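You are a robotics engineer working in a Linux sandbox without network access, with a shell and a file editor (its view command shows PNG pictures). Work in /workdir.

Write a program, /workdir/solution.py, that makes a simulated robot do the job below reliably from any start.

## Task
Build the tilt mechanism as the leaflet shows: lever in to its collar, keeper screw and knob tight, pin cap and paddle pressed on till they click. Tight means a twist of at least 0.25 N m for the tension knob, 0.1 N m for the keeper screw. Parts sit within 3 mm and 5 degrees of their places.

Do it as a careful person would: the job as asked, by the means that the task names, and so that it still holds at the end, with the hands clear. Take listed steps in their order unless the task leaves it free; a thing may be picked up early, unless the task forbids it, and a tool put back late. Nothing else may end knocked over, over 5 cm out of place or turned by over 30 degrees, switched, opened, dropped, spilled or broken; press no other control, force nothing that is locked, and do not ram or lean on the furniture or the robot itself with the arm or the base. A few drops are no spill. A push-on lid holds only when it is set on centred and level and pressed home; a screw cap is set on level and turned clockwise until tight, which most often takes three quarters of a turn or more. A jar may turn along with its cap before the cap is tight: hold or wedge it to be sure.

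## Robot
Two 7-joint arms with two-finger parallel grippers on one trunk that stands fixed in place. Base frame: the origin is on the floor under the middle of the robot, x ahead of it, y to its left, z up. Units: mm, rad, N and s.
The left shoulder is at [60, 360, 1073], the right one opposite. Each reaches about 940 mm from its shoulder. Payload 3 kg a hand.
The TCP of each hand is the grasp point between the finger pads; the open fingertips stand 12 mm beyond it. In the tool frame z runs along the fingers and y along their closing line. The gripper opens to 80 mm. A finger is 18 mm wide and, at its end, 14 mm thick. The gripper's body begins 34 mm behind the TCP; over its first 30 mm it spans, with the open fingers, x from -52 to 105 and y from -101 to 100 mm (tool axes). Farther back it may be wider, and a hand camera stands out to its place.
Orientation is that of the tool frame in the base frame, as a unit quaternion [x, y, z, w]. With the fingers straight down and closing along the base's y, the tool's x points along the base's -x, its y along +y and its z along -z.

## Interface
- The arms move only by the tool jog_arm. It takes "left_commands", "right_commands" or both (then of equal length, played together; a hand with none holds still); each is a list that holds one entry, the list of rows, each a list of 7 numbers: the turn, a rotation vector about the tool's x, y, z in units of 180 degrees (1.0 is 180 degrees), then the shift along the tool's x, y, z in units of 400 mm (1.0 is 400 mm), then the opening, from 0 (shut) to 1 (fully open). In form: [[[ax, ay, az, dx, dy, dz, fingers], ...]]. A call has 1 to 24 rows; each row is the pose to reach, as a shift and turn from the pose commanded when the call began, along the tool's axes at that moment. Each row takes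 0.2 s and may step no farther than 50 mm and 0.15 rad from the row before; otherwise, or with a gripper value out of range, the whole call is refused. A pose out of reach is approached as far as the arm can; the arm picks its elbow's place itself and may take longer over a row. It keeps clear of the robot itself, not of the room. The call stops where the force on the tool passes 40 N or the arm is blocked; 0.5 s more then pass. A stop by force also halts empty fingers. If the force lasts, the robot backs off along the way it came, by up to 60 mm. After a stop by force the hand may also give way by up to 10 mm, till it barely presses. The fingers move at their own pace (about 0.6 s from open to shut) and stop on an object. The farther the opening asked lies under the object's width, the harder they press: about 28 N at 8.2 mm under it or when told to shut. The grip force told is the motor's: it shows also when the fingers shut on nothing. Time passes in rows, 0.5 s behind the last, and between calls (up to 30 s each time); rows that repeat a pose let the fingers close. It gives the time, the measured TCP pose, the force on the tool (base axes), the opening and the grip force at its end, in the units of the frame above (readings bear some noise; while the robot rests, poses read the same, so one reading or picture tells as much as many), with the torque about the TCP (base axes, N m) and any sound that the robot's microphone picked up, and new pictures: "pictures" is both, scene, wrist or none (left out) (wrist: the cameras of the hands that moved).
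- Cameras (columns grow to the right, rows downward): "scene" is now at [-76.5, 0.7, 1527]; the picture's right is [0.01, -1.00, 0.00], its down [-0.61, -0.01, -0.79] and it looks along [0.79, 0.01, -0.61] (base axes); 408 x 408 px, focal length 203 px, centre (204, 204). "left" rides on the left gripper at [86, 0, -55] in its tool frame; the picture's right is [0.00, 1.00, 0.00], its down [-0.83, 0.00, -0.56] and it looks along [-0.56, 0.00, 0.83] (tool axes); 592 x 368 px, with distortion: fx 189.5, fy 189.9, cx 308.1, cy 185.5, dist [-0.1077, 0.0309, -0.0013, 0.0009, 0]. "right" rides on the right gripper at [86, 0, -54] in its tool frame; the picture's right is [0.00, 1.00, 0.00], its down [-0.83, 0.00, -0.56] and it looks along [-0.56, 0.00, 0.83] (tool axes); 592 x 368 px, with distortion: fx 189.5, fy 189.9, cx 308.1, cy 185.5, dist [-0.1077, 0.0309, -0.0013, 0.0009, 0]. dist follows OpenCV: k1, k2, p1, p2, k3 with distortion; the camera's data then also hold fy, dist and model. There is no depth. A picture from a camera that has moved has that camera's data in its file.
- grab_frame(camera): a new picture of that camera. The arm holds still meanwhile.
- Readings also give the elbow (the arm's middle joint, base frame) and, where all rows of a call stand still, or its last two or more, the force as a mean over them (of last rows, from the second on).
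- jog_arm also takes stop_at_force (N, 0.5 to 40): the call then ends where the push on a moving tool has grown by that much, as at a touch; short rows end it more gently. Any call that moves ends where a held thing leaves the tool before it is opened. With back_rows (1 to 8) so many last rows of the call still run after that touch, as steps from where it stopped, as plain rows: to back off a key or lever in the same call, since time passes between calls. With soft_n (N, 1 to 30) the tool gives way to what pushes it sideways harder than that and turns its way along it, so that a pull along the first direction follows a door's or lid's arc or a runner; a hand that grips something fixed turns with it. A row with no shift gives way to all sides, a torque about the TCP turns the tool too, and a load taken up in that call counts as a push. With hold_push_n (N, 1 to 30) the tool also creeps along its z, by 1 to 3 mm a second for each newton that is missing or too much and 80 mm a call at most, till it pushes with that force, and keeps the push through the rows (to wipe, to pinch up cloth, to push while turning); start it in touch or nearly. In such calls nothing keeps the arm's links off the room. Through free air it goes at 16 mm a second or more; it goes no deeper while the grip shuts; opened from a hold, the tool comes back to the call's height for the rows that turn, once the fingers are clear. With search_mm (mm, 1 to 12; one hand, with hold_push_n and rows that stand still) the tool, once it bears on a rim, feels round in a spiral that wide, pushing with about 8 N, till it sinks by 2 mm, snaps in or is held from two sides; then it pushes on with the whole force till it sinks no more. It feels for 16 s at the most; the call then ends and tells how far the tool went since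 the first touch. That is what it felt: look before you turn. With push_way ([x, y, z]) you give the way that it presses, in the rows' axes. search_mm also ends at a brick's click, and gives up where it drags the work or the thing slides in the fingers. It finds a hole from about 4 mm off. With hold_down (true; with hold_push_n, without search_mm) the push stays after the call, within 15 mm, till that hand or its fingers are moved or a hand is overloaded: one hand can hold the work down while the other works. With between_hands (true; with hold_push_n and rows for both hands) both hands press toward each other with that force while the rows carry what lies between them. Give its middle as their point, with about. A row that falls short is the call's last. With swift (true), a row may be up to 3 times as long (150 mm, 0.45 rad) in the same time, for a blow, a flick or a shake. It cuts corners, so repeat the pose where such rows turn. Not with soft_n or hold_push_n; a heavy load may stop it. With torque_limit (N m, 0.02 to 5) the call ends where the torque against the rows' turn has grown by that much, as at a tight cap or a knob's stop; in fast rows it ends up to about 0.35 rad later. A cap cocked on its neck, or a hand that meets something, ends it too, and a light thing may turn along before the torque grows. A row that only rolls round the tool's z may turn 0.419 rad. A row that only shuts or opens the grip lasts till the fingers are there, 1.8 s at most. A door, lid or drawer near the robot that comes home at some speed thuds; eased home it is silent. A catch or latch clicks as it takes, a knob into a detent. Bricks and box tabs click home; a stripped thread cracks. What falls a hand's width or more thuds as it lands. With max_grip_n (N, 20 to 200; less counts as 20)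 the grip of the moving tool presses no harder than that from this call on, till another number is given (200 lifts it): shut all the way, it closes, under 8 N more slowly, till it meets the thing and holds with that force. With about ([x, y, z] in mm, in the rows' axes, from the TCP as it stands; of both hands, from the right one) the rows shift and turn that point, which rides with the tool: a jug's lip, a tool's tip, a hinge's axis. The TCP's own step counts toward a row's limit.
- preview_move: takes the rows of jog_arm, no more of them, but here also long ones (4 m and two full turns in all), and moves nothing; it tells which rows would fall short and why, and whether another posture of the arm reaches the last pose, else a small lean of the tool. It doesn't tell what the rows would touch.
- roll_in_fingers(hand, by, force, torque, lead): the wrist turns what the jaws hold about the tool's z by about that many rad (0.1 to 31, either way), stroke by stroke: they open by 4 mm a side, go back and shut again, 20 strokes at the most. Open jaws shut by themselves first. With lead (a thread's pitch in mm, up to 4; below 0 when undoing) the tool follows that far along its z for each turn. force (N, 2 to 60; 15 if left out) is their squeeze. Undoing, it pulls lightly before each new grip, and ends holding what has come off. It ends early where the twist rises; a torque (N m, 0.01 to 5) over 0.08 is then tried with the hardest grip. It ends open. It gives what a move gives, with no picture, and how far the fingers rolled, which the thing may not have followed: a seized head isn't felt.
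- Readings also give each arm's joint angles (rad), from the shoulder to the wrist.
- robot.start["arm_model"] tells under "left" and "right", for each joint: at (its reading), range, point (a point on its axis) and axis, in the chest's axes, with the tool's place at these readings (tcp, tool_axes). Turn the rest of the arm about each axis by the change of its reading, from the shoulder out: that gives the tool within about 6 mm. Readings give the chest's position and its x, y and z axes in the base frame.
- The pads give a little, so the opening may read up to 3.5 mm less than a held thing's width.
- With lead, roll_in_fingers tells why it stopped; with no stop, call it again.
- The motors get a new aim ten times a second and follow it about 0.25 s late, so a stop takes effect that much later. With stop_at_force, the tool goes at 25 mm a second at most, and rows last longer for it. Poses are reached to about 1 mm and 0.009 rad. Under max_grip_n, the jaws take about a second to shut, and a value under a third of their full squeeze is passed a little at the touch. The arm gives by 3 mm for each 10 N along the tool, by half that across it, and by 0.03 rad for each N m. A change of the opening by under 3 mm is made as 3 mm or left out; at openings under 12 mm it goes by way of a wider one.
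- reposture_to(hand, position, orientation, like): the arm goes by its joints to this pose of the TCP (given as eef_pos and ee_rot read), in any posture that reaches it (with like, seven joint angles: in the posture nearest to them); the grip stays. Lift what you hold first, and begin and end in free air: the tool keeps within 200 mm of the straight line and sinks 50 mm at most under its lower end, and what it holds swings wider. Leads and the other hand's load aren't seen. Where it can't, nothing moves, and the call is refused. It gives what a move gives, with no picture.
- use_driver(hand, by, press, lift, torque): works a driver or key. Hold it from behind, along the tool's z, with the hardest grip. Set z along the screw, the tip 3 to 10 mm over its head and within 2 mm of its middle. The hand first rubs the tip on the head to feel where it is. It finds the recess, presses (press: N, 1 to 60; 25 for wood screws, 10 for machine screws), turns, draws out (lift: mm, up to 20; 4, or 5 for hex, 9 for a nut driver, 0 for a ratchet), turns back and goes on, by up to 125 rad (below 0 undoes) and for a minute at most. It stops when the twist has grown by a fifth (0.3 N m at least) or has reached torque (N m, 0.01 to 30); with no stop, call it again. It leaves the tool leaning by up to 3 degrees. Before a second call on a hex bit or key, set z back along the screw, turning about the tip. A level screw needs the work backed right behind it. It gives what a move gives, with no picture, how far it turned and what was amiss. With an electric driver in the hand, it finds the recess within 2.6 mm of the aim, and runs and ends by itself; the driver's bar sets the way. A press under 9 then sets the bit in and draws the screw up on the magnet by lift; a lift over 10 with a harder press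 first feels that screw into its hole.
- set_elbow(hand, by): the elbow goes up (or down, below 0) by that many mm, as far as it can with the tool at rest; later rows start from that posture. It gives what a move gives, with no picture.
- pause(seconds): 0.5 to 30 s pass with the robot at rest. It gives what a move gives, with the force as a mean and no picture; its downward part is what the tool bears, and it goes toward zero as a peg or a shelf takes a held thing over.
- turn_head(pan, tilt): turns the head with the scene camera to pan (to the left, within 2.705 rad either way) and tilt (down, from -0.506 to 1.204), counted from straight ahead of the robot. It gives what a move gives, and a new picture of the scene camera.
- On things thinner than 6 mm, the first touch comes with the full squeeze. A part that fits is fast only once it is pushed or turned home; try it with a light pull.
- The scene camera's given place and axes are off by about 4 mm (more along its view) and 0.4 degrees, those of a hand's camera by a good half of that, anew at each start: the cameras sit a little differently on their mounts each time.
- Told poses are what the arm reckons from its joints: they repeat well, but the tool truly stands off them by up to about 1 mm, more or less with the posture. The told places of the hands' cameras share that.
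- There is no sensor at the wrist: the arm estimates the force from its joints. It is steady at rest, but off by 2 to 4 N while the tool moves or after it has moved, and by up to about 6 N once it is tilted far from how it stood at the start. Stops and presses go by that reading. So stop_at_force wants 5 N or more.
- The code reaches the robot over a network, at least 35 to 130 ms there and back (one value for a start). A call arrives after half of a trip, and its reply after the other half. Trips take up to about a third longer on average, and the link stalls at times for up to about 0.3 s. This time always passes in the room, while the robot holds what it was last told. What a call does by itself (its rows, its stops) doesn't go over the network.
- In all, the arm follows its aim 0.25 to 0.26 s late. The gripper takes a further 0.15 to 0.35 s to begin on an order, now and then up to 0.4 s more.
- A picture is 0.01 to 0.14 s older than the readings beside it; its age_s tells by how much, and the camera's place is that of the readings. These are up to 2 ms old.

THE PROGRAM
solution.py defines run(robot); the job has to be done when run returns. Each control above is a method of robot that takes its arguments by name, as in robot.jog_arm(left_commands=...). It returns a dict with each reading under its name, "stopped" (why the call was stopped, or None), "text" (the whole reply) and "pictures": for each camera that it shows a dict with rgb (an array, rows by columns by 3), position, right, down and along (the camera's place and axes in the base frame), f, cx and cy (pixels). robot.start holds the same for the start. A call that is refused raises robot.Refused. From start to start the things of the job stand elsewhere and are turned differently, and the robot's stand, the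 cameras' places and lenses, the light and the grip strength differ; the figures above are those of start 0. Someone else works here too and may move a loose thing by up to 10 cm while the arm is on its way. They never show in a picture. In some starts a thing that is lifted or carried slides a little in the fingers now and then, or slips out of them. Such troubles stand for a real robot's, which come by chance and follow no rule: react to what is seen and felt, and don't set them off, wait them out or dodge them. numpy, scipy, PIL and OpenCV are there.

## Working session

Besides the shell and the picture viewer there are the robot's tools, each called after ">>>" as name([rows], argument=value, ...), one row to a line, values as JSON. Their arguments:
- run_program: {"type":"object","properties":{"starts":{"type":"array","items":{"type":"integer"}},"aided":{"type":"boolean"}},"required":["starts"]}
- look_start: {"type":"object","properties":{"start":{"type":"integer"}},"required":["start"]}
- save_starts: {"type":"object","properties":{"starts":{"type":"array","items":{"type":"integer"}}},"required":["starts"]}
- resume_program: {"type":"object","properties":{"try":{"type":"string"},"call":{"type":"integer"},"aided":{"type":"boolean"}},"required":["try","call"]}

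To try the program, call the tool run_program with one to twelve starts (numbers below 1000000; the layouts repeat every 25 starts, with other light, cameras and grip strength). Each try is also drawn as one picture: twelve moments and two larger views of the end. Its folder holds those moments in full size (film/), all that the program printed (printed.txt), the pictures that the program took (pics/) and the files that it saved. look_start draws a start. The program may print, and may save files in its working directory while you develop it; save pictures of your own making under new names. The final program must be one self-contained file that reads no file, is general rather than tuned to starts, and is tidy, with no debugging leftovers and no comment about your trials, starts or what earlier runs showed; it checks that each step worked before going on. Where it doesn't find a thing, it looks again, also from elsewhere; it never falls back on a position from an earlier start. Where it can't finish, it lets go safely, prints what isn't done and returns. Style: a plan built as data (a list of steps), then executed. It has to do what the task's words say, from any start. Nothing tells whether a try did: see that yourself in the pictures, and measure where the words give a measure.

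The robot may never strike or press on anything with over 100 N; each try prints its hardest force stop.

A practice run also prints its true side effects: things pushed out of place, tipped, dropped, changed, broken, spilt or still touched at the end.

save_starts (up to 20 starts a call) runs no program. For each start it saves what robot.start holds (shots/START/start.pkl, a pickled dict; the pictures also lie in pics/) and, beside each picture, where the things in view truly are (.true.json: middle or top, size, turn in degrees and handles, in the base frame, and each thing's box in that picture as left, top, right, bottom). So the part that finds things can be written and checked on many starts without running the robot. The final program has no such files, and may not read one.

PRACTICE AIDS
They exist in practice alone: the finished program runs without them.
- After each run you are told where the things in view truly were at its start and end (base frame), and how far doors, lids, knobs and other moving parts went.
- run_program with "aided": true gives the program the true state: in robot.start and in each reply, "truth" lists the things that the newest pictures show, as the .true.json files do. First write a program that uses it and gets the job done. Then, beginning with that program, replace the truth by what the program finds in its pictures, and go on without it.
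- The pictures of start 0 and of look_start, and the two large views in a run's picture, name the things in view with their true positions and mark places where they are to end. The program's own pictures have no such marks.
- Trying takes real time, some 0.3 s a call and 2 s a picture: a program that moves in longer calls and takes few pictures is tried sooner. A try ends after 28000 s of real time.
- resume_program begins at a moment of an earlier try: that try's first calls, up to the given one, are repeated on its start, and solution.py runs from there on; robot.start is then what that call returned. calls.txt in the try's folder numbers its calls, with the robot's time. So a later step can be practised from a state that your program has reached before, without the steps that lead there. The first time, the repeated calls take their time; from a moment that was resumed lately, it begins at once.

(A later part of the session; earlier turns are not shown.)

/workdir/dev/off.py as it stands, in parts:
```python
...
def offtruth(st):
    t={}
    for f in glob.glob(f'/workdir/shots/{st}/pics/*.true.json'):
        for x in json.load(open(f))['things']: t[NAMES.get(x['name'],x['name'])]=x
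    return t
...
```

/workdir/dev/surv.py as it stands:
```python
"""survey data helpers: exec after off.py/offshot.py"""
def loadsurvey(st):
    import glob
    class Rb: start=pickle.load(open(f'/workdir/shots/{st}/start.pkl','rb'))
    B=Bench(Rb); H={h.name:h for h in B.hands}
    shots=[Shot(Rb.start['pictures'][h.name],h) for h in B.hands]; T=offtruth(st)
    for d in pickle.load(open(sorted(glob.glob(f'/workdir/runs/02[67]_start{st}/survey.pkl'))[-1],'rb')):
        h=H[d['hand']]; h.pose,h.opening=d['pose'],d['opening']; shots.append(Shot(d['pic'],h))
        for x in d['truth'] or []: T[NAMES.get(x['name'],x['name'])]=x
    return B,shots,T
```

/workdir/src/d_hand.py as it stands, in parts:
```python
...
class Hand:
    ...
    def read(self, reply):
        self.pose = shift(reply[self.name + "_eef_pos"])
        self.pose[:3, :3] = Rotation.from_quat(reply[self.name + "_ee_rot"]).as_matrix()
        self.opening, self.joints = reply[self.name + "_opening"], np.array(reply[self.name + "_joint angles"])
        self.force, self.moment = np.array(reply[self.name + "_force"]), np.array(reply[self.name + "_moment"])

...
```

```bash
cd /workdir; for i in 5 6 7 8 9 10 11; do echo "#### exp$i"; cat dev/exp$i.py; done
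```

```text
#### exp5

def run(robot):
    B=bench(robot); L,R=B.hands
    B.park(R)
    G=shift(-5,0,55)@DOWN
    pick(B,L,'plate',G,66,I4,slack=(2,2,.3,0,0,1))
    W=shift(690,152,749)@turn(Z,-10)
    B.travel(L,shift(0,0,20)@W@inv(L.hold)); r=L.line(shift(0,0,-4)@W@inv(L.hold),step=5,stop_at_force=12); rep('down',L,r)
    B.poses['plate']=W; L.held=None; L.fingers(80); L.line(shift(0,0,50)@L.aim,stop_at_force=10)
    pick(B,L,'stop',clamp(15,0),22,squeeze=19.5)
    at=aim(B,L,'stop',50); seat(B,L,at,'stop'); drop(B,L,27,50); ttp(robot,B,'left','stop'); B.mounted['stop']=SEATS['stop']
    pick(B,L,'housing',shift(SOCKET,0,66)@turn(Z,90)@DOWN,39,I4,slack=(2,2,.3,0,0,1))
    at=aim(B,L,'housing',68,I4); seat(B,L,at,'housing'); drop(B,L,55); ttp(robot,B,'left','housing'); B.mounted['housing']=SEATS['housing']
    pick(B,L,'pin',clamp(95,-50,-3),16,I4,slack=(2,2,.3,0,0,1))
    at=aim(B,L,'pin',90,I4); seat(B,L,at,'pin',-2,8)
    ttp(robot,B,'left','pin','housing')
    pick(B,R,'cap',clamp(17,-28),17)
    at=aim(B,R,'cap',22,I4)
    R.line(at(15),rest=1); R.look()
    for f in (6,12,20,30):
        r=R.line(at(-8),step=3,stop_at_force=f); rep('cap %s'%depth(R,at),R,r); print(L.force,L.pose[:3,3])
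        if 'click' in r['text']: break
    ttp(robot,B,'right','pin','cap')
    drop(B,R,28); drop(B,L,28); R.look(); L.look()
    ttp(robot,B,'right','pin','cap','housing')
#### exp6

def run(robot):
    B=bench(robot,['stop','housing']); L,R=B.hands
    B.poses.pop('pin',None); B.poses.pop('cap',None)
    L.held,L.hold=('pin',inv(clamp(95,-50,-4))); R.held,R.hold=('cap',inv(clamp(17,-28)))
    v=B.poses['plate'][:3,1]
    for k in range(4):
        n=4
        r=R.rows([shift(v*i)@R.aim for i in range(1,n+1)]+[shift(v*n)@R.aim],partner=[shift(-v*i)@L.aim for i in range(1,n+1)]+[shift(-v*n)@L.aim],stop_at_force=30); rep('cap',R,r); print(L.force,L.pose[:3,3],(L.pose-R.pose)[:3,3]@v)
        if 'click' in r['text'] or r['stopped']: break
    ttp(robot,B,'right','pin','cap')
    drop(B,R,28); drop(B,L,28); R.look()
    ttp(robot,B,'right','pin','cap','housing')
    B.poses['plate']=flat(truth(robot)['plate'])
    B.mounted['pin']=SEATS['pin']; B.mounted['cap']=SEATS['cap']
    B.park(R)
    pick(B,L,'spring',clamp(36,-15),34)
    at=aim(B,L,'spring',64); seat(B,L,at,'spring'); drop(B,L,44); ttp(robot,B,'left','spring'); B.mounted['spring']=SEATS['spring']
    p=B.poses['sleeve']; go(L,view(L,p[:3,3],-20,56,170)); s1=L.look(); go(L,view(L,p[:3,3],30,56,170)); s2=L.look()
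    f=fit(SHAPES['sleeve'],p,[s1,s2],(3,3,3,8,8,8)); show('sleeve',f); B.poses['sleeve']=f.pose
    pick(B,L,'sleeve',clamp(36,0),46,slack=(1,1,1,1,1,1))
    at=aim(B,L,'sleeve',64); seat(B,L,at,'sleeve'); drop(B,L,56); ttp(robot,B,'left','sleeve'); B.mounted['sleeve']=SEATS['sleeve']
    pick(B,L,'washer',clamp(11,0),34)
    at=aim(B,L,'washer',24); seat(B,L,at,'washer'); drop(B,L,44); ttp(robot,B,'left','washer'); B.mounted['washer']=SEATS['washer']
    pick(B,L,'knob',clamp(32,0),52)
    at=aim(B,L,'knob',20); seat(B,L,at,'knob',-8); ttp(robot,B,'left','knob','washer','spring')
#### exp7

def run(robot):
    B=bench(robot,['stop','housing','pin','cap','spring','sleeve','washer','knob']); L,R=B.hands
    for k in range(4):
        r=L.call('roll_in_fingers',hand='left',by=31,force=30,torque=0.4,lead=1.25); rep('roll',L,r); print(r['clock'],[k for k in r if not re.match('left|right|chest',k)],r['stopped'])
        ttp(robot,B,'left','knob','washer')
        if r['stopped'] or 'twist' in r['text']: break
    L.aim=L.pose; L.asked=L.opening; L.line(shift(0,0,60)@L.aim); L.look(); B.park(L)
    B.mounted['knob']=shift(STUD,0,70)
    pick(B,R,'lever',clamp(125,-70,-2),8,I4,slack=(2,2,.3,0,0,1))
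    at=aim(B,R,'lever',86,I4); seat(B,R,at,'lever',-3,8); ttp(robot,B,'right','lever'); drop(B,R,24); R.look(); ttp(robot,B,'right','lever')
#### exp8

def run(robot):
    B=bench(robot,['stop','housing','pin','cap','spring','sleeve','washer','knob']); L,R=B.hands
    pick(B,R,'lever',clamp(118,90,6.5),5,[turn(Z,a) for a in np.arange(0,360,7.5)],slack=(2,2,.3,0,0,1))
    at=aim(B,R,'lever',86,[turn(Z,a) for a in np.arange(0,360,7.5)]); seat(B,R,at,'lever',-3,8); ttp(robot,B,'right','lever'); drop(B,R,24); R.look(); ttp(robot,B,'right','lever')
    B.mounted['lever']=SEATS['lever']
    pick(B,R,'keeper',shift(-13.5,0,38)@turn(Z,-90)@turn(Y,-10)@DOWN,25,I4,slack=(2,2,.3,0,0,3))
    at=aim(B,R,'keeper',28,I4); seat(B,R,at,'keeper',-3,8); ttp(robot,B,'right','keeper'); drop(B,R,34); R.look(); ttp(robot,B,'right','keeper','lever')
    B.mounted['keeper']=SEATS['keeper']
    P=B.poses['plate']
    for az,el,d in ((80,45,110),(30,60,110),(80,20,130)):
        try: B.travel(R,view(R,apply(P,(-76,-45,62)),az,el,d)); R.look()
        except Trouble as e: print(e)
    for az,el,d in ((0,56,125),(60,56,125),(-60,56,125),(0,80,140)):
        try: B.travel(R,view(R,(798,-340,753),az,el,d)); R.look()
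        except Trouble as e: print(e)
    tp(truth(robot,'right'),'screw')
#### exp9

def run(robot):
    B=bench(robot,['stop','housing','pin','cap','spring','sleeve','washer','knob','lever']); L,R=B.hands
    pick(B,R,'keeper',shift(-13.5,0,38)@turn(Z,-90)@turn(Y,-10)@DOWN,25,I4,slack=(2,2,.3,0,0,3))
    at=aim(B,R,'keeper',28,I4,slack=(1,.3,.5,.2,.4,.2))
    r=R.line(at(26,0,1.5),at(9,0,1.5),at(6,0,0),step=5,stop_at_force=6); rep('k %s'%depth(R,at),R,r)
    seat(B,R,at,'keeper',-3,6); ttp(robot,B,'right','keeper'); drop(B,R,34); R.look(); ttp(robot,B,'right','keeper','lever')
    B.mounted['keeper']=SEATS['keeper']
    P=B.poses['plate']; S=[]
    for az,el,d in ((-10,56,125),):
        try: B.travel(R,view(R,apply(P,(-76,-45,62)),az,el,d)); S.append(R.look())
        except Trouble as e: print(e)
    f=fit(SHAPES['plate'],P,S,(2,2,1,0,0,1),axes=P,blockers=B.things('plate')); show('plate',f); B.poses['plate']=P=shift(0,0,749-f.pose[2,3])@f.pose
    g=fit(SHAPES['keeper'],f.pose@SEATS['keeper'],S,(2,2,1,1,1,2),blockers=B.things('keeper')); show('keeper',g,f.pose)
    hole=apply(inv(f.pose)@g.pose,(15.9,0,20.5)); print('hole',hole)
    B.poses['screw']=frame((-.77,-.57,.26),(804.5,-336,751.4))
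    G=shift(0,0,13.4)@turn(Y,75)@DOWN@shift(5.5,0,-8.3)
    pick(B,R,'screw',G,10,[turn(Z,a) for a in (0,180)],slack=(1,1,.2,1,1,5))
    at=aim(B,R,'screw',17,slack=(1,.3,.5,.2,3,.5),lo=8); ttp(robot,B,'right','screw'); seat(B,R,at,'screw',3,5); ttp(robot,B,'right','screw','keeper')
    drop(B,R,16,30); R.look(); ttp(robot,B,'right','screw','keeper')
    P=B.poses['plate']
    T=lambda w,a=0,off=0: P@shift(*SCREW_HOLE,w+12.4)@turn(Z,a)@shift(-off,0,0)@DOWN
    R.asked=16; B.travel(R,T(85,15)); s=R.look()
    f=fit(SHAPES['plate'],P,[s],(2,2,1,0,0,1),axes=P,blockers=B.things('plate')); show('plate',f); B.poses['plate']=P=shift(0,0,749-f.pose[2,3])@f.pose
    g=fit(SHAPES['screw'],f.pose@SEATS['screw']@shift(0,0,7.5),[s],(1,1,1,2,2,0),blockers=B.things('screw')); show('screw',g,f.pose)
    r=R.line(T(63,15),stop_at_force=6); rep('down',R,r)
    ttp(robot,B,'right','screw')
    for k in range(2):
        r=R.call('roll_in_fingers',hand='right',by=0.3,force=30,torque=0.2,lead=0.8); rep('roll %.1f %.1f'%(r['clock'],heading(inv(T(63))@R.pose)),R,r); ttp(robot,B,'right','screw')
        R.aim=R.pose; R.asked=16; R.line(T(63,15))
#### exp10

def run(robot):
    B=bench(robot,['stop','housing','pin','cap','spring','sleeve','washer','knob','lever','keeper','screw']); L,R=B.hands
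    P=shift(690.69,150.76,749)@turn(Z,-10.03); B.poses['plate']=P
    T=lambda w,a=0,off=5.5: P@shift(-75.3,-45,w+12.4)@turn(Z,a)@shift(-off,0,0)@DOWN
    R.asked=14.5; R.line(T(64,-6)); w=64
    def stroke(w,**o):
        A=[T(w,a) for a in (11,28,44,44,28,11,-6)]
        return R.rows(A,[14.5,14.5,14.5,0,0,0,0],swift=True,**o)
    tight=0
    for k in range(80):
        R.asked=14.5
        A=[R.aim]+[T(w,a) for a in (11,28,44,44,28,11,-6)]
        r=R.rows(A,[14.5,14.5,14.5,14.5,0,0,0,0],swift=True)
        print(k,round(r['clock'],1),'F',R.force,'Mz %.2f'%R.moment[2],R.opening,r['right_grasp_force'],r['stopped'],[l for l in r['text'].split('\n') if 'heard' in l],'miss %.1f'%R.miss(A[-1]))
        if k%5==0 or abs(R.moment[2])>.25:
            t=truth(robot,'right')
            if 'screw' in t:
                x=t['screw']; print('    screw',x['centre'],x['yaw'],x['tilt'],x['foot_top_z'],'keeper tilt',t['keeper']['tilt']); w=max(59.2,x['foot_top_z'][1]-749-5.5)
        tight+=abs(R.moment[2])>.25
        if tight>=4: break
    R.fingers(15); R.line(R.aim@shift(0,0,-30)); R.look(); ttp(robot,B,'right','screw','keeper','lever')
#### exp11

def run(robot):
    B=bench(robot,['stop','housing','pin','cap','spring','sleeve','washer','knob','lever','keeper','screw']); L,R=B.hands
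    P=shift(690.69,150.76,749)@turn(Z,-10.03); B.poses['plate']=P; B.mounted['screw']=shift(-75.3,-45,53.7)
    R.line(R.aim@shift(0,0,-50))
    n='screwdriver'; D=SHAPES[n]; B.poses[n]=frame((0,1,.04),(836,-251.4,757.5))
    S7=[turn(Z,a) for a in np.arange(0,360,7.5)]
    pick(B,R,n,clamp(147,-90,-6),28,S7,slack=(2,2,1,1,0,2))
    home=shift(0,0,-25)@R.aim; home_hold=R.hold
    d=unit((0,1,1)); T=shift(570,-20,1010); T[:3,:3]=np.column_stack([-d,np.cross((0,.7071068,-.7071068),-d),(0,.7071068,-.7071068)])
    B.travel(R,T); s=R.look(); f=fit(D,B.pose(n),[s],(1,.3,1,.3,2,.3),axes=R.pose); show('held',f,B.pose(n)); R.hold=inv(R.pose)@f.pose
    S2=[np.eye(4),turn(Z,180)]; tools=[B.pose(n)@s@clamp(177,0) for s in S2]
    i,c=B.rate(L,[[t@shift(0,0,-k) for k in (0,25,50)] for t in tools],50,B.cloud(L),np.zeros(len(tools))); print('take',i,c)
    L.asked=50; B.travel(L,tools[i]@shift(0,0,-60)); s2=L.look(); s2.blockers.append((R.shape(),R.pose))
    f=fit(D,B.pose(n),[s2,s],(1.5,1.5,1.5,1,1,1)); show('from left',f,B.pose(n))
    r=L.line(f.pose@S2[i]@clamp(177,0),stop_at_force=8); r=L.fingers(0); rep('take',L,r); rep('  R',R,r)
    L.held,L.hold,R.held=n,inv(S2[i]@clamp(177,0)),None
    give=inv(L.pose)@R.pose; Lgive=L.aim
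    R.fingers(50); R.line(R.aim@shift(0,0,-50)); R.line(R.aim@shift(40,0,-60)); s=L.look(); s2=R.look(); s2.blockers.append((L.shape(),L.pose))
    for sh in ([s],[s2],[s,s2]):
        f=fit(D,B.pose(n),sh,(1,.3,1.5,1,2,.1),axes=L.pose); show('in left',f,B.pose(n))
    L.hold=inv(L.pose)@f.pose
    R.line(shift(0,-100,0)@R.aim)
    head=lambda: B.pose('screw')@shift(0,0,15.6)
    tools=[head()@s@shift(0,0,6)@inv(L.hold) for s in SP]
    i,c=B.rate(L,[[shift(0,0,k)@t for k in (0,25)] for t in tools],33,B.cloud(L),np.zeros(len(tools))); print('drive',i,c)
    B.travel(L,shift(0,0,25)@tools[i]); L.line(tools[i],stop_at_force=6); s=L.look()
    for sh in ([s],):
        f=fit(D,B.pose(n),sh,(1,.3,1.5,1,2,.1),axes=L.pose,blockers=B.things(n)); show('in left',f,B.pose(n))
        g=fit(SHAPES['plate'],P,sh,(2,2,1,0,0,1),axes=P,blockers=B.things('plate')); show('plate',g)
    L.hold=inv(L.pose)@f.pose; B.poses['plate']=g.pose
    L.line(head()@SP[i]@shift(0,0,5)@inv(L.hold),stop_at_force=6); print('joints',L.joints)
    for k in range(3):
        r=L.call('use_driver',hand='left',by=60,press=10,lift=4,torque=0.3); rep('drive %.0f'%r['clock'],L,r); print(r['stopped'],{k:v for k,v in r.items() if not k.startswith(('left','right','text','truth','chest','pict'))}); ttp(robot,B,'right','screw','keeper',n); L.look(); L.aim=L.pose
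        if r['stopped']: break
    L.line(shift(0,0,40)@L.pose,stop_at_force=10)
    B.travel(L,Lgive); s=L.look(); f=fit(D,B.pose(n),[s],(1,.3,1.5,1,2,.1),axes=L.pose); show('in left',f,B.pose(n))
    t=L.pose@give; B.travel(R,t@shift(0,0,-50)); s2=R.look(); s2.blockers.append((L.shape(),L.pose)); f=fit(D,B.pose(n),[s2],(1,.3,1.5,1,2,.1),axes=L.pose); show('from right',f,B.pose(n))
    R.line(t,stop_at_force=8); r=R.fingers(0); rep('back',R,r); R.held,R.hold,L.held=n,home_hold,None
    L.fingers(50); L.line(L.aim@shift(0,0,-60)); B.park(L)
    B.travel(R,shift(0,0,25)@home); r=R.line(shift(0,0,-3)@home,step=5,stop_at_force=5); rep('put %s'%(R.pose-home)[:3,3],R,r)
    B.poses[n]=B.pose(n); R.held=None; R.fingers(44); R.line(shift(0,0,40)@R.aim); tp(truth(robot,'right'),n)
    B.mounted['screw']=SEATS['screw']; P=B.poses['plate']; S=[]
    for az,el,d in ((20,50,170),(80,45,200)):
        B.travel(R,view(R,apply(P,(-46,-120,50)),az,el,d)); S.append(R.look())
    for sh in (S[:1],S[1:],S):
        g=fit(SHAPES['plate'],P,sh,(2,2,1,0,0,1),axes=P,blockers=B.things('plate')); show('plate',g)
        f=fit(SHAPES['lever'],g.pose@SEATS['lever'],sh,(.3,.5,.3,1.5,0,1.5),(6,4,3,2,1.5),axes=g.pose@shift(-46,-20,52),blockers=B.things('lever')); show('lever',f,g.pose); print('end',apply(inv(g.pose)@f.pose,(0,0,220)))
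    B.poses['plate']=P=g.pose; B.mounted['lever']=inv(P)@f.pose; SEATS['paddle']=B.mounted['lever']@shift(0,0,200)
    Q=B.poses['paddle']; pick(B,R,'paddle',clamp(12,90,8.5),11,[turn(Z,a+b) for a in (0,180) for b in (-7,-5,-3,0,3,5,7)],slack=(2,2,.3,0,0,3)); R.hold=R.hold@turn(Z,-heading(inv(Q)@R.pose@R.hold))
    at=aim(B,R,'paddle',30,[turn(Z,a) for a in (0,180)],slack=(1,.3,1,.2,2,.5))
    r=R.line(at(-10),step=5,stop_at_force=6); rep('paddle %s'%depth(R,at),R,r); R.look(); ttp(robot,B,'right','paddle','lever')
    poke(B,L,P@frame(Y,(-46,33,36)))
    ok=press(L,R,P[:3,1]); print(depth(R,at)); drop(B,R,26); R.look(); ttp(robot,B,'right','paddle','lever')
    L.line(shift(25*P[:3,1])@L.aim); B.park(L)
    n='gas lift'; S7=[turn(Z,a) for a in np.arange(0,360,7.5)]
    pick(B,R,n,clamp(128,90,0),49,S7,slack=(2,2,.3,0,0,1))
    at=aim(B,R,n,36,SP); rep('weight',R,R.call('pause',seconds=1)); ttp(robot,B,'right',n)
    r=R.line(at(-10),step=5,stop_at_force=12); rep('lift %s'%depth(R,at),R,r); drop(B,R,66,60); R.look(); ttp(robot,B,'right',n); B.park(R); ttp(robot,B,'scene',n,'paddle','lever')
```

```bash
cd /workdir; cat runs/025_start19/printed.txt | cut -c1-420; tail -n 40 runs/025_start19/log.txt | cut -c1-330; ls runs/025_start19 runs/025_start19/film | head -40
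```

```text
missing []
pick screwdriver 47 1.2534688278132644
  fit screwdriver [0.49, 1.57, -0.08] [-67.75, 67.11, 70.9] sup 0.39 n 98
grip pos [ 834.8 -102.7  769.4] F [-0.4 -0.7 -1.1] M [ 4. -9.  4.] open 33.1 42.6 | 
  fit held [0.38, -0.24, -0.17] [-0.04, -0.09, -0.01] sup 0.26 n 102
take 0 0.9141521613451741
  fit from left [-0.54, 0.99, 0.17] [0.71, 0.33, 0.05] sup 0.32 n 149
take pos [ 571.2    4.6 1025.7] F [-1.9  0.3 -1.2] M [ -2. -32.  11.] open 33.5 43.0 | 
  R pos [ 570.7  -20.6 1009.7] F [ 0.8  0.1 -1.7] M [13. -2. 16.] open 33.1 42.8 | 
  fit in left [2.43, 2.34, 0.17] [0.75, -0.76, 0.0] sup 0.53 n 88
  fit in left [-7.21, -0.07, -1.25] [-0.0, 2.25, 0.0] sup 0.49 n 157
  fit in left [2.2, 2.27, 0.91] [0.75, -0.74, 0.0] sup 0.50 n 242
drive 23 -0.2938273083052277
  fit in left [-1.59, -0.3, 0.45] [-0.1, 0.55, -0.01] sup 0.53 n 85
  fit plate [690.25, 149.94, 747.72] [-0.0, 0.0, -10.19] sup 0.59 n 562
joints [ 0.2  0.2  0.2  2.  -0.1  1.   0. ]
drive 636 pos [606.9 120.6 996.2] F [-0.9  0.4 -1.6] M [  4. -28. -22.] open 33.5 42.9 | turned: 10.158
None {'stopped': None, 'clock': 636.1, 'head pan, tilt': [0.082, 0.714], 'turned': 10.158}
  T plate {'centre': [690.0, 150.0, 790.0], 'yaw': -100.0, 'tilt': 0, 'foot_top_z': [749.0, 831.0]}
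  T screw in plate [-74.4 -44.6  60. ] tilt 0 yaw -131.0 [801.0, 817.0] {}
  T keeper in plate [-58.1 -44.8  59. ] tilt 5 yaw -100.0 [786.0, 830.0] {}
  T screwdriver in plate [-72.9 -47.4 171. ] tilt 86 yaw -49.0 [817.0, 1022.0] {'handles': [[607.0, 120.0, 976.0]]}
drive 692 pos [608.8 119.4 993.9] F [ 0.   0.5 -1.6] M [-2. 13. -9.] open 33.5 43.4 | turned: 15.935
None {'stopped': None, 'clock': 692.4, 'head pan, tilt': [0.082, 0.714], 'turned': 15.935}
  T plate {'centre': [690.0, 150.0, 790.0], 'yaw': -100.0, 'tilt': 0, 'foot_top_z': [749.0, 831.0]}
  T screw in plate [-74.2 -45.6  57. ] tilt 0 yaw 71.0 [798.0, 814.0] {}
  T keeper in plate [-58.1 -44.8  59. ] tilt 5 yaw -100.0 [786.0, 830.0] {}
  T screwdriver in plate [-70.1 -45.9 168. ] tilt 87 yaw -35.0 [814.0, 1020.0] {'handles': [[609.0, 119.0, 974.0]]}
drive 730 pos [608.  119.3 986.6] F [-0.8 -1.   1. ] M [19. -9.  6.] open 33.1 42.8 | turned: 11.711 | stopped: the twist has grown
the twist has grown {'stopped': 'the twist has grown', 'clock': 730.1, 'head pan, tilt': [0.082, 0.714], 'turned': 11.711}
  T plate {'centre': [690.0, 149.0, 790.0], 'yaw': -100.0, 'tilt': 1, 'foot_top_z': [746.0, 835.0]}
  T screw in plate [-75.2 -45.8  57. ] tilt 1 yaw 132.0 [795.0, 811.0] {}
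  T keeper in plate [-59.1 -44.9  60. ] tilt 1 yaw -100.0 [786.0, 827.0] {}
  T screwdriver in plate [-72.9 -41.3 164. ] tilt 87 yaw 30.0 [807.0, 1013.0] {'handles': [[609.0, 119.0, 966.0]]}
  fit in left [-4.0, -0.29, -0.11] [-0.11, 1.22, -0.01] sup 0.44 n 86
  fit from right [-6.21, -0.8, 0.82] [-0.27, 1.95, -0.02] sup 0.32 n 99
back pos [ 571.9  -21.8 1009.8] F [-1.   0.5 -2.1] M [ 36. -10.  17.] open 33.1 43.4 | 
put [ 1.1  1.  -1.8] pos [ 835.4 -102.3  768.2] F [0.5 0.5 1.3] M [-5.  4. 10.] open 33.1 42.6 | 
  T screwdriver {'centre': [836.0, -150.0, 764.0], 'yaw': -90.0, 'tilt': 0, 'foot_top_z': [749.0, 780.0], 'handles': [[836.0, -93.0, 764.0]]}
  fit plate [690.28, 149.99, 749.03] [0.0, 0.0, -9.93] sup 0.55 n 561
  fit lever [-45.69, 41.17, 52.99] [70.31, 69.75, -69.18] sup 0.77 n 94
end [ -47.5 -178.8   49.4]
  fit plate [690.92, 150.07, 748.37] [-0.0, 0.0, -9.95] sup 0.66 n 497
  fit lever [-45.79, 40.99, 52.23] [69.79, 69.21, -69.53] sup 0.74 n 94
end [ -47.6 -179.    51.4]
  fit plate [690.72, 150.16, 748.5] [-0.0, -0.0, -9.95] sup 0.58 n 1041
  fit lever [-45.82, 41.01, 53.03] [70.29, 69.8, -69.12] sup 0.75 n 188
end [ -47.4 -179.    49.3]
pick paddle 8 1.3970145552443995
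  fit paddle [0.8, 0.4, 0.02] [69.19, 69.34, -69.19] sup 0.43 n 109
grip pos [ 765.  -121.3  764.8] F [ 0.2 -0.4 -1.2] M [43.  1. 24.] open 14.0 42.8 | 
place paddle 0 0.7065969032053734
  fit held paddle [-0.33, 0.24, -0.05] [-0.87, 0.59, 0.03] sup 0.37 n 91
  fit plate [690.29, 150.78, 748.84] [-0.0, -0.0, -9.87] sup 0.82 n 68
paddle [ 0.3  0.5 -1.1] pos [616.   -8.  805.7] F [ 1.6 -0.4 -0.8] M [14.  9. 27.] open 14.0 43.1 | heard: snap | stopped in row 9 (right hand): touch; 
  T plate {'centre': [690.0, 150.0, 790.0], 'yaw': -100.0, 'tilt': 0, 'foot_top_z': [749.0, 831.0]}
  T paddle in plate [ -46.7 -196.1   48. ] tilt 91 yaw 80.0 [789.0, 805.0] {}
  T lever in plate [-45.7 -69.   50. ] tilt 91 yaw -7.0 [787.0, 811.0] {}
poke 0 1.7340454387182065
touch [ 0.  -0.2 -0.6] pos [653.8 204.4 789.3] F [-1.8  1.3 -1.4] M [ -9. -21.  -9.] open 0.0 30.7 | stopped in row 5 (left hand): touch; 
press 8 -5.709404833259555 3.9052282952723765 [616.3  -7.5 805.4] [653.8 204.4 789.6] None []
press 13 -13.030947666958246 7.798383528890543 [617.2  -7.4 805.3] [653.5 204.5 789.3] None []
press 18 -18.992496346995043 13.307237636345363 [617.6  -7.4 805.3] [654.1 204.2 790.1] None []
press 23 -21.51714523983355 17.687656188553568 [618.   -7.6 805.3] [655.2 204.2 790.4] None []
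press 28 -27.80188569447338 23.51092988505924 [618.3  -7.5 805.1] [655.  204.2 791. ] None []
press 32 -32.94611753224275 28.7432340253607 [618.4  -7.3 804.6] [654.9 204.1 791.2] None []
press 36 -33.61143589169143 31.765568859747045 [618.9  -6.8 803.4] [654.7 203.9 790.8] None []
[ 3.4  2.9 -2.4]
  T plate {'centre': [684.0, 142.0, 790.0], 'yaw': -96.0, 'tilt': 1, 'foot_top_z': [745.0, 835.0]}
  T paddle in plate [ -46.8 -196.    47. ] tilt 92 yaw 62.0 [783.0, 802.0] {}
  T lever in plate [-46.  -69.2  52. ] tilt 92 yaw 2.0 [782.0, 812.0] {}
pick gas lift 23 0.895126900299209
  fit gas lift [0.4, -0.16, 0.04] [69.33, 69.25, -69.33] sup 0.48 n 92
grip pos [ 680.7 -168.8  776.6] F [0.4 0.8 0.7] M [11.  0. 12.] open 49.5 42.7 | 
place gas lift 11 0.11701612228233238
  fit held gas lift [0.47, -0.02, -0.12] [-0.04, -0.28, 0.0] sup 0.36 n 61
  fit plate [690.0, 150.64, 748.96] [-0.0, -0.0, -9.86] sup 0.22 n 14
weight pos [671.5 153.1 985.2] F [ 0.3  3.4 -4.9] M [-2.  5.  0.] open 49.5 43.0 | 
  T plate {'centre': [685.0, 143.0, 790.0], 'yaw': -96.0, 'tilt': 0, 'foot_top_z': [749.0, 831.0]}
  T gas lift in plate [-15.1   9.5 208. ] tilt 0 yaw -11.0 [856.0, 1057.0] {}
lift [-0.4 -0.7 25.9] pos [671.4 153.5 975.7] F [ 0.6  0.9 -4. ] M [-12.   2.  21.] open 49.5 42.7 | stopped in row 5 (right hand): touch; 
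  T plate {'centre': [685.0, 143.0, 790.0], 'yaw': -96.0, 'tilt': 0, 'foot_top_z': [749.0, 831.0]}
  T gas lift in plate [-15.1   9.5 198. ] tilt 0 yaw -11.0 [847.0, 1047.0] {}
Traceback (most recent call last):
  File "solution.py", line 967, in run
    r=R.line(at(-10),step=5,stop_at_force=12); rep('lift %s'%depth(R,at),R,r); drop(B,R,66,60); R.look(); ttp(robot,B,'right',n); B.park(R); ttp(robot,B,'scene',n,'paddle','lever')
                                                                                                                                  ~~~~~~^^^
  File "solution.py", line 779, in park
    self.travel(hand, shift(470, 420 * hand.side, 1040) @ DOWN)
    ~~~~~~~~~~~^^^^^^^^^^^^^^^^^^^^^^^^^^^^^^^^^^^^^^^^^^^^^^^^
  File "solution.py", line 775, in travel
    raise Trouble(f"the {hand.name} hand has no free way")
<run_path>.Trouble: the right hand has no free way
767.8 right jog_arm {} | right joints allow a turn about the tool's z of: [2.269, -4.363]
770.6 right jog_arm {} | right joints allow a turn about the tool's z of: [3.316, -3.316]
773.0 right jog_arm {} | right joints allow a turn about the tool's z of: [3.491, -2.793]
776.4 right jog_arm {'stop_at_force': 12} | right joints allow a turn about the tool's z of: [3.491, -2.618]
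777.1 right jog_arm {} | right joints allow a turn about the tool's z of: [3.491, -2.618]
779.8 right jog_arm {'stop_at_force': 8} | right joints allow a turn about the tool's z of: [3.491, -2.618]
781.3 right jog_arm {} | right joints allow a turn about the tool's z of: [3.491, -2.618]
782.5 right jog_arm {} | right joints allow a turn about the tool's z of: [3.491, -2.618]
785.3 right jog_arm {} | right joints allow a turn about the tool's z of: [3.491, -3.316]
787.2 right jog_arm {'stop_at_force': 12} | right joints allow a turn about the tool's z of: [3.491, -3.316]
789.8 right jog_arm {'stop_at_force': 6} | right joints allow a turn about the tool's z of: [3.316, -3.316] | heard: snap | stopped in row 9 (right hand): the force on the tool changed by as much as was asked; the commanded pose now lies on the row's line, as far along as the tool got
794.0 left jog_arm {} | left joints allow a turn about the tool's z of: [5.411, -1.396]
796.7 left jog_arm {'stop_at_force': 12} | left joints allow a turn about the tool's z of: [5.585, -1.222]
798.5 left jog_arm {'stop_at_force': 5} | left joints allow a turn about the tool's z of: [5.585, -1.222] | stopped in row 5 (left hand): the force on the tool changed by as much as was asked; the commanded pose now lies on the row's line, as far along as the tool got
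799.5 right jog_arm {} | left joints allow a turn about the tool's z of: [5.585, -1.222] | right joints allow a turn about the tool's z of: [3.316, -3.316]
800.4 right jog_arm {} | left joints allow a turn about the tool's z of: [5.585, -1.222] | right joints allow a turn about the tool's z of: [3.316, -3.316]
801.4 right jog_arm {} | left joints allow a turn about the tool's z of: [5.585, -1.222] | right joints allow a turn about the tool's z of: [3.316, -3.316]
802.3 right jog_arm {} | left joints allow a turn about the tool's z of: [5.585, -1.222] | right joints allow a turn about the tool's z of: [3.316, -3.316]
803.3 right jog_arm {} | left joints allow a turn about the tool's z of: [5.585, -1.222] | right joints allow a turn about the tool's z of: [3.316, -3.316]
804.2 right jog_arm {} | left joints allow a turn about the tool's z of: [5.585, -1.222] | right joints allow a turn about the tool's z of: [3.316, -3.316]
805.2 right jog_arm {} | left joints allow a turn about the tool's z of: [5.585, -1.222] | right joints allow a turn about the tool's z of: [3.316, -3.316]
806.0 right jog_arm {} | left joints allow a turn about the tool's z of: [5.585, -1.222] | right joints allow a turn about the tool's z of: [3.316, -3.316]
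807.3 right jog_arm {} | right joints allow a turn about the tool's z of: [3.316, -3.316]
809.5 right jog_arm {'stop_at_force': 10} | right joints allow a turn about the tool's z of: [3.316, -3.316]
810.5 left jog_arm {} | left joints allow a turn about the tool's z of: [5.585, -1.222]
814.3 left jog_arm {'stop_at_force': 12} | left joints allow a turn about the tool's z of: [5.411, -1.396]
817.5 left jog_arm {} | left joints allow a turn about the tool's z of: [4.363, -2.967]
819.8 right jog_arm {} | right joints allow a turn about the tool's z of: [3.84, -2.793]
820.7 right jog_arm {'stop_at_force': 12} | right joints allow a turn about the tool's z of: [3.84, -2.793]
823.4 right jog_arm {'stop_at_force': 8} | right joints allow a turn about the tool's z of: [3.84, -2.793]
825.4 right jog_arm {} | right joints allow a turn about the tool's z of: [3.84, -2.793]
826.6 right jog_arm {} | right joints allow a turn about the tool's z of: [3.84, -2.793]
829.7 right jog_arm {'stop_at_force': 12} | right joints allow a turn about the tool's z of: [3.84, -2.793]
835.0 right jog_arm {} | right joints allow a turn about the tool's z of: [2.793, -2.793]
836.4 right jog_arm {} | right joints allow a turn about the tool's z of: [2.967, -2.618]
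837.5 right jog_arm {'stop_at_force': 12} | right joints allow a turn about the tool's z of: [2.967, -2.618]
839.2 right pause {'seconds': 1} | 
840.8 right jog_arm {'stop_at_force': 12} | right joints allow a turn about the tool's z of: [2.967, -2.618] | stopped in row 5 (right hand): the force on the tool changed by as much as was asked; the commanded pose now lies on the row's line, as far along as the tool got
842.4 right jog_arm {} | right joints allow a turn about the tool's z of: [2.967, -2.618]
845.3 right jog_arm {'stop_at_force': 10} | right joints allow a turn about the tool's z of: [2.967, -2.618]
runs/025_start19:
calls.txt
film
film.png
log.txt
pics
printed.txt
solution.py

runs/025_start19/film:
00_540s.png
01_541s.png
02_541s.png
03_574s.png
04_636s.png
05_692s.png
06_692s.png
07_730s.png
08_771s.png
09_814s.png
10_814s.png
11_845s.png
```

View /workdir/start0/pics/000_scene.png

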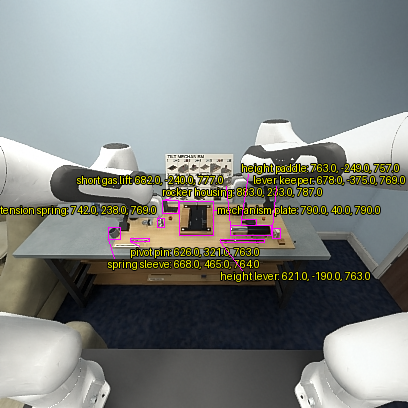

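View /workdir/tmp/leaf2.png

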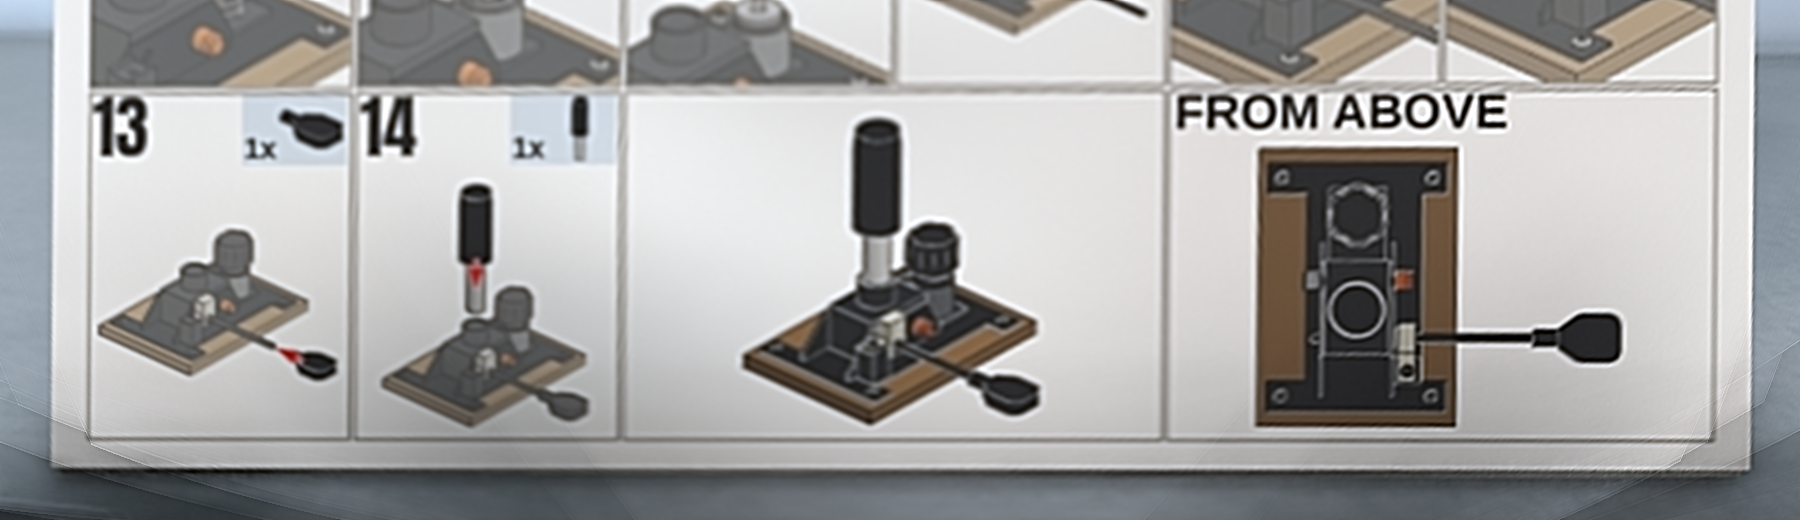

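```bash
cd /workdir; cat > dev/t6.py <<'EOF'
exec(open('dev/off.py').read()); exec(open('dev/surv.py').read())
for st in range(20):
    T=offtruth(st)
    if st<12: T=loadsurvey(st)[2]
    b=T['pin']['centre'][1]-321; a=T['pin']['centre'][0]-626
    s='%2d a%d b%d '%(st,a,b)
    for n in ('plate','housing','stop','spring','sleeve','knob','keeper','cap','screw'):
        if n in T:
            x=T[n]; s+='| %s %d,%d'%(n[:3],x['centre'][0]-a,x['centre'][1]-b)+(' y%d'%x['yaw'] if n in('plate','housing','keeper','screw') else '')+(' t%d'%x['tilt'] if x['tilt']>2 else '')
    print(s)
print({n:(x['centre'],x['yaw']) for n,x in offtruth(0).items()})
EOF
python3 dev/t6.py
```

```text
 0 a0 b0 | pla 790,40 y-90| hou 883,233 y175| sto 793,190| spr 742,238| sle 668,465 t16| kno 799,399| kee 678,-375 y100| cap 793,-341| scr 626,-462 y16 t76
 1 a2 b119 | pla 785,37 y-91| hou 743,189 y-94| sto 670,290| spr 831,285| sle 729,385| kno 571,433 t22| kee 733,-356 y-179| cap 695,-370| scr 662,-431 y12 t76
 2 a4 b98 | pla 794,43 y-89| hou 697,201 y-89| sto 833,217| spr 841,315| sle 699,445| kno 784,399| kee 736,-89 y-149| cap 728,-380| scr 610,-432 y26 t75
 3 a8 b6 | pla 770,55 y86| hou 693,199 y-91| sto 821,357| spr 815,268| sle 846,434| kno 609,424| kee 713,-404 y-110| cap 742,-352| scr 544,-218 y-31 t76
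 4 a1 b100 | pla 796,43 y-89| hou 710,220 y-89| sto 676,161| spr 822,178| sle 800,415| kno 600,408| kee 712,-404 y-89| cap 814,-396| scr 775,-459 y-107 t180
 5 a10 b-6 | pla 791,62 y90| hou 694,199 y-91| sto 862,338| spr 880,251| sle 601,461 t16| kno 754,440| kee 727,-387 y-27| cap 770,-398| scr 607,-346 y146 t76
 6 a0 b50 | pla 790,40 y-90| hou 695,200 y-90| sto 666,266| spr 805,318| sle 839,433| kno 662,466 t22| kee 793,-162 y176| cap 780,-352| scr 577,-329 y148 t76
 7 a0 b0 | pla 790,40 y-90| hou 728,210 y-120| sto 875,160| spr 685,328| sle 650,423| kno 847,422| kee 694,-386 y63| cap 766,-178| scr 702,-436 y141 t75
 8 a0 b100 | pla 822,28 y-91| hou 695,200 y-90| sto 822,195| spr 836,283| sle 633,423| kno 762,438| kee 688,-381 y87| cap 775,-182| scr 822,-417 y-58 t75
 9 a0 b50 | pla 790,40 y-90| hou 858,192 y-96| sto 687,170| spr 810,328| sle 576,213 t22| kno 787,412| kee 687,-371 y103| cap 787,-186| scr 616,-440 y-169 t76
10 a0 b0 | pla 838,19 y-170| hou 695,200 y-90| sto 656,120| spr 820,357| sle 672,445| kno 753,405| kee 765,-408 y-44| cap 781,-342| scr 572,-258 y90 t76
11 a0 b0 | pla 855,19 y176| hou 656,186 y-102| sto 703,32| spr 818,260| sle 714,437| kno 851,419| kee 770,-401 y139| cap 793,-318| scr 704,-443 y60 t75
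12 a0 b50 | pla 790,40 y-90| hou 695,200 y-90| sto 642,109| spr 863,213| sle 569,232 t16| kno 722,418| kee 686,-381 y-91| cap 824,-384| scr 581,-403 y-121 t76
13 a-1 b0 | pla 792,23 y5| hou 696,200 y-90| sto 815,234| spr 869,296| sle 664,459 t22| kno 814,407| kee 812,-399 y127| cap 782,-349| scr 692,-414 y-118 t76
14 a0 b0 | pla 790,40 y-90| hou 638,183 y90| sto 760,224| spr 862,287| sle 634,462 t18| kno 711,412| kee 727,-377 y-127| cap 784,-340| scr 683,-435 y-55 t76
15 a7 b10 | pla 786,38 y-91| hou 831,190 y-80| sto 806,358| spr 862,368| sle 652,447| kno 734,400| kee 749,-148 y88| cap 682,-392| scr 556,-268 y164 t76
16 a7 b12 | pla 785,36 y-91| hou 693,198 y-91| sto 789,266| spr 856,287| sle 717,426| kno 845,398| kee 759,-137 y106| cap 701,-103| scr 565,-197 y171 t76
17 a7 b-9 | pla 704,40 y81| hou 693,199 y-91| sto 673,288| spr 813,257| sle 594,457 t15| kno 725,406| kee 651,-368 y-98| cap 852,-117| scr 568,-175 y165 t180
18 a0 b0 | pla 790,40 y-90| hou 714,198 y91| sto 798,346| spr 699,295| sle 570,280 t16| kno 697,467 t20| kee 811,-400 y136| cap 740,-113| scr 679,-419 y118 t76
19 a0 b100 | pla 790,40 y-90| hou 695,200 y-90| sto 664,370| spr 841,261| sle 701,460 t20| kno 784,414| kee 779,-314 y77| cap 795,-382
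{'plate': ([790.0, 40.0, 790.0], -90.0), 'stop': ([793.0, 190.0, 756.0], -55.0), 'housing': ([883.0, 233.0, 787.0], 175.0), 'pin': ([626.0, 321.0, 763.0], -180.0), 'spring': ([742.0, 238.0, 769.0], -172.0), 'sleeve': ([668.0, 465.0, 764.0], -113.0), 'washer': ([755.0, 325.0, 758.0], -90.0), 'lever': ([621.0, -190.0, 763.0], -180.0), 'keeper': ([678.0, -375.0, 769.0], 100.0), 'gas lift': ([682.0, -240.0, 777.0], 0.0), 'cap': ([793.0, -341.0, 757.0], -54.0), 'knob': ([799.0, 399.0, 770.0], 126.0), 'screw': ([626.0, -462.0, 744.0], 16.0), 'paddle': ([763.0, -249.0, 757.0], 97.0)}
```

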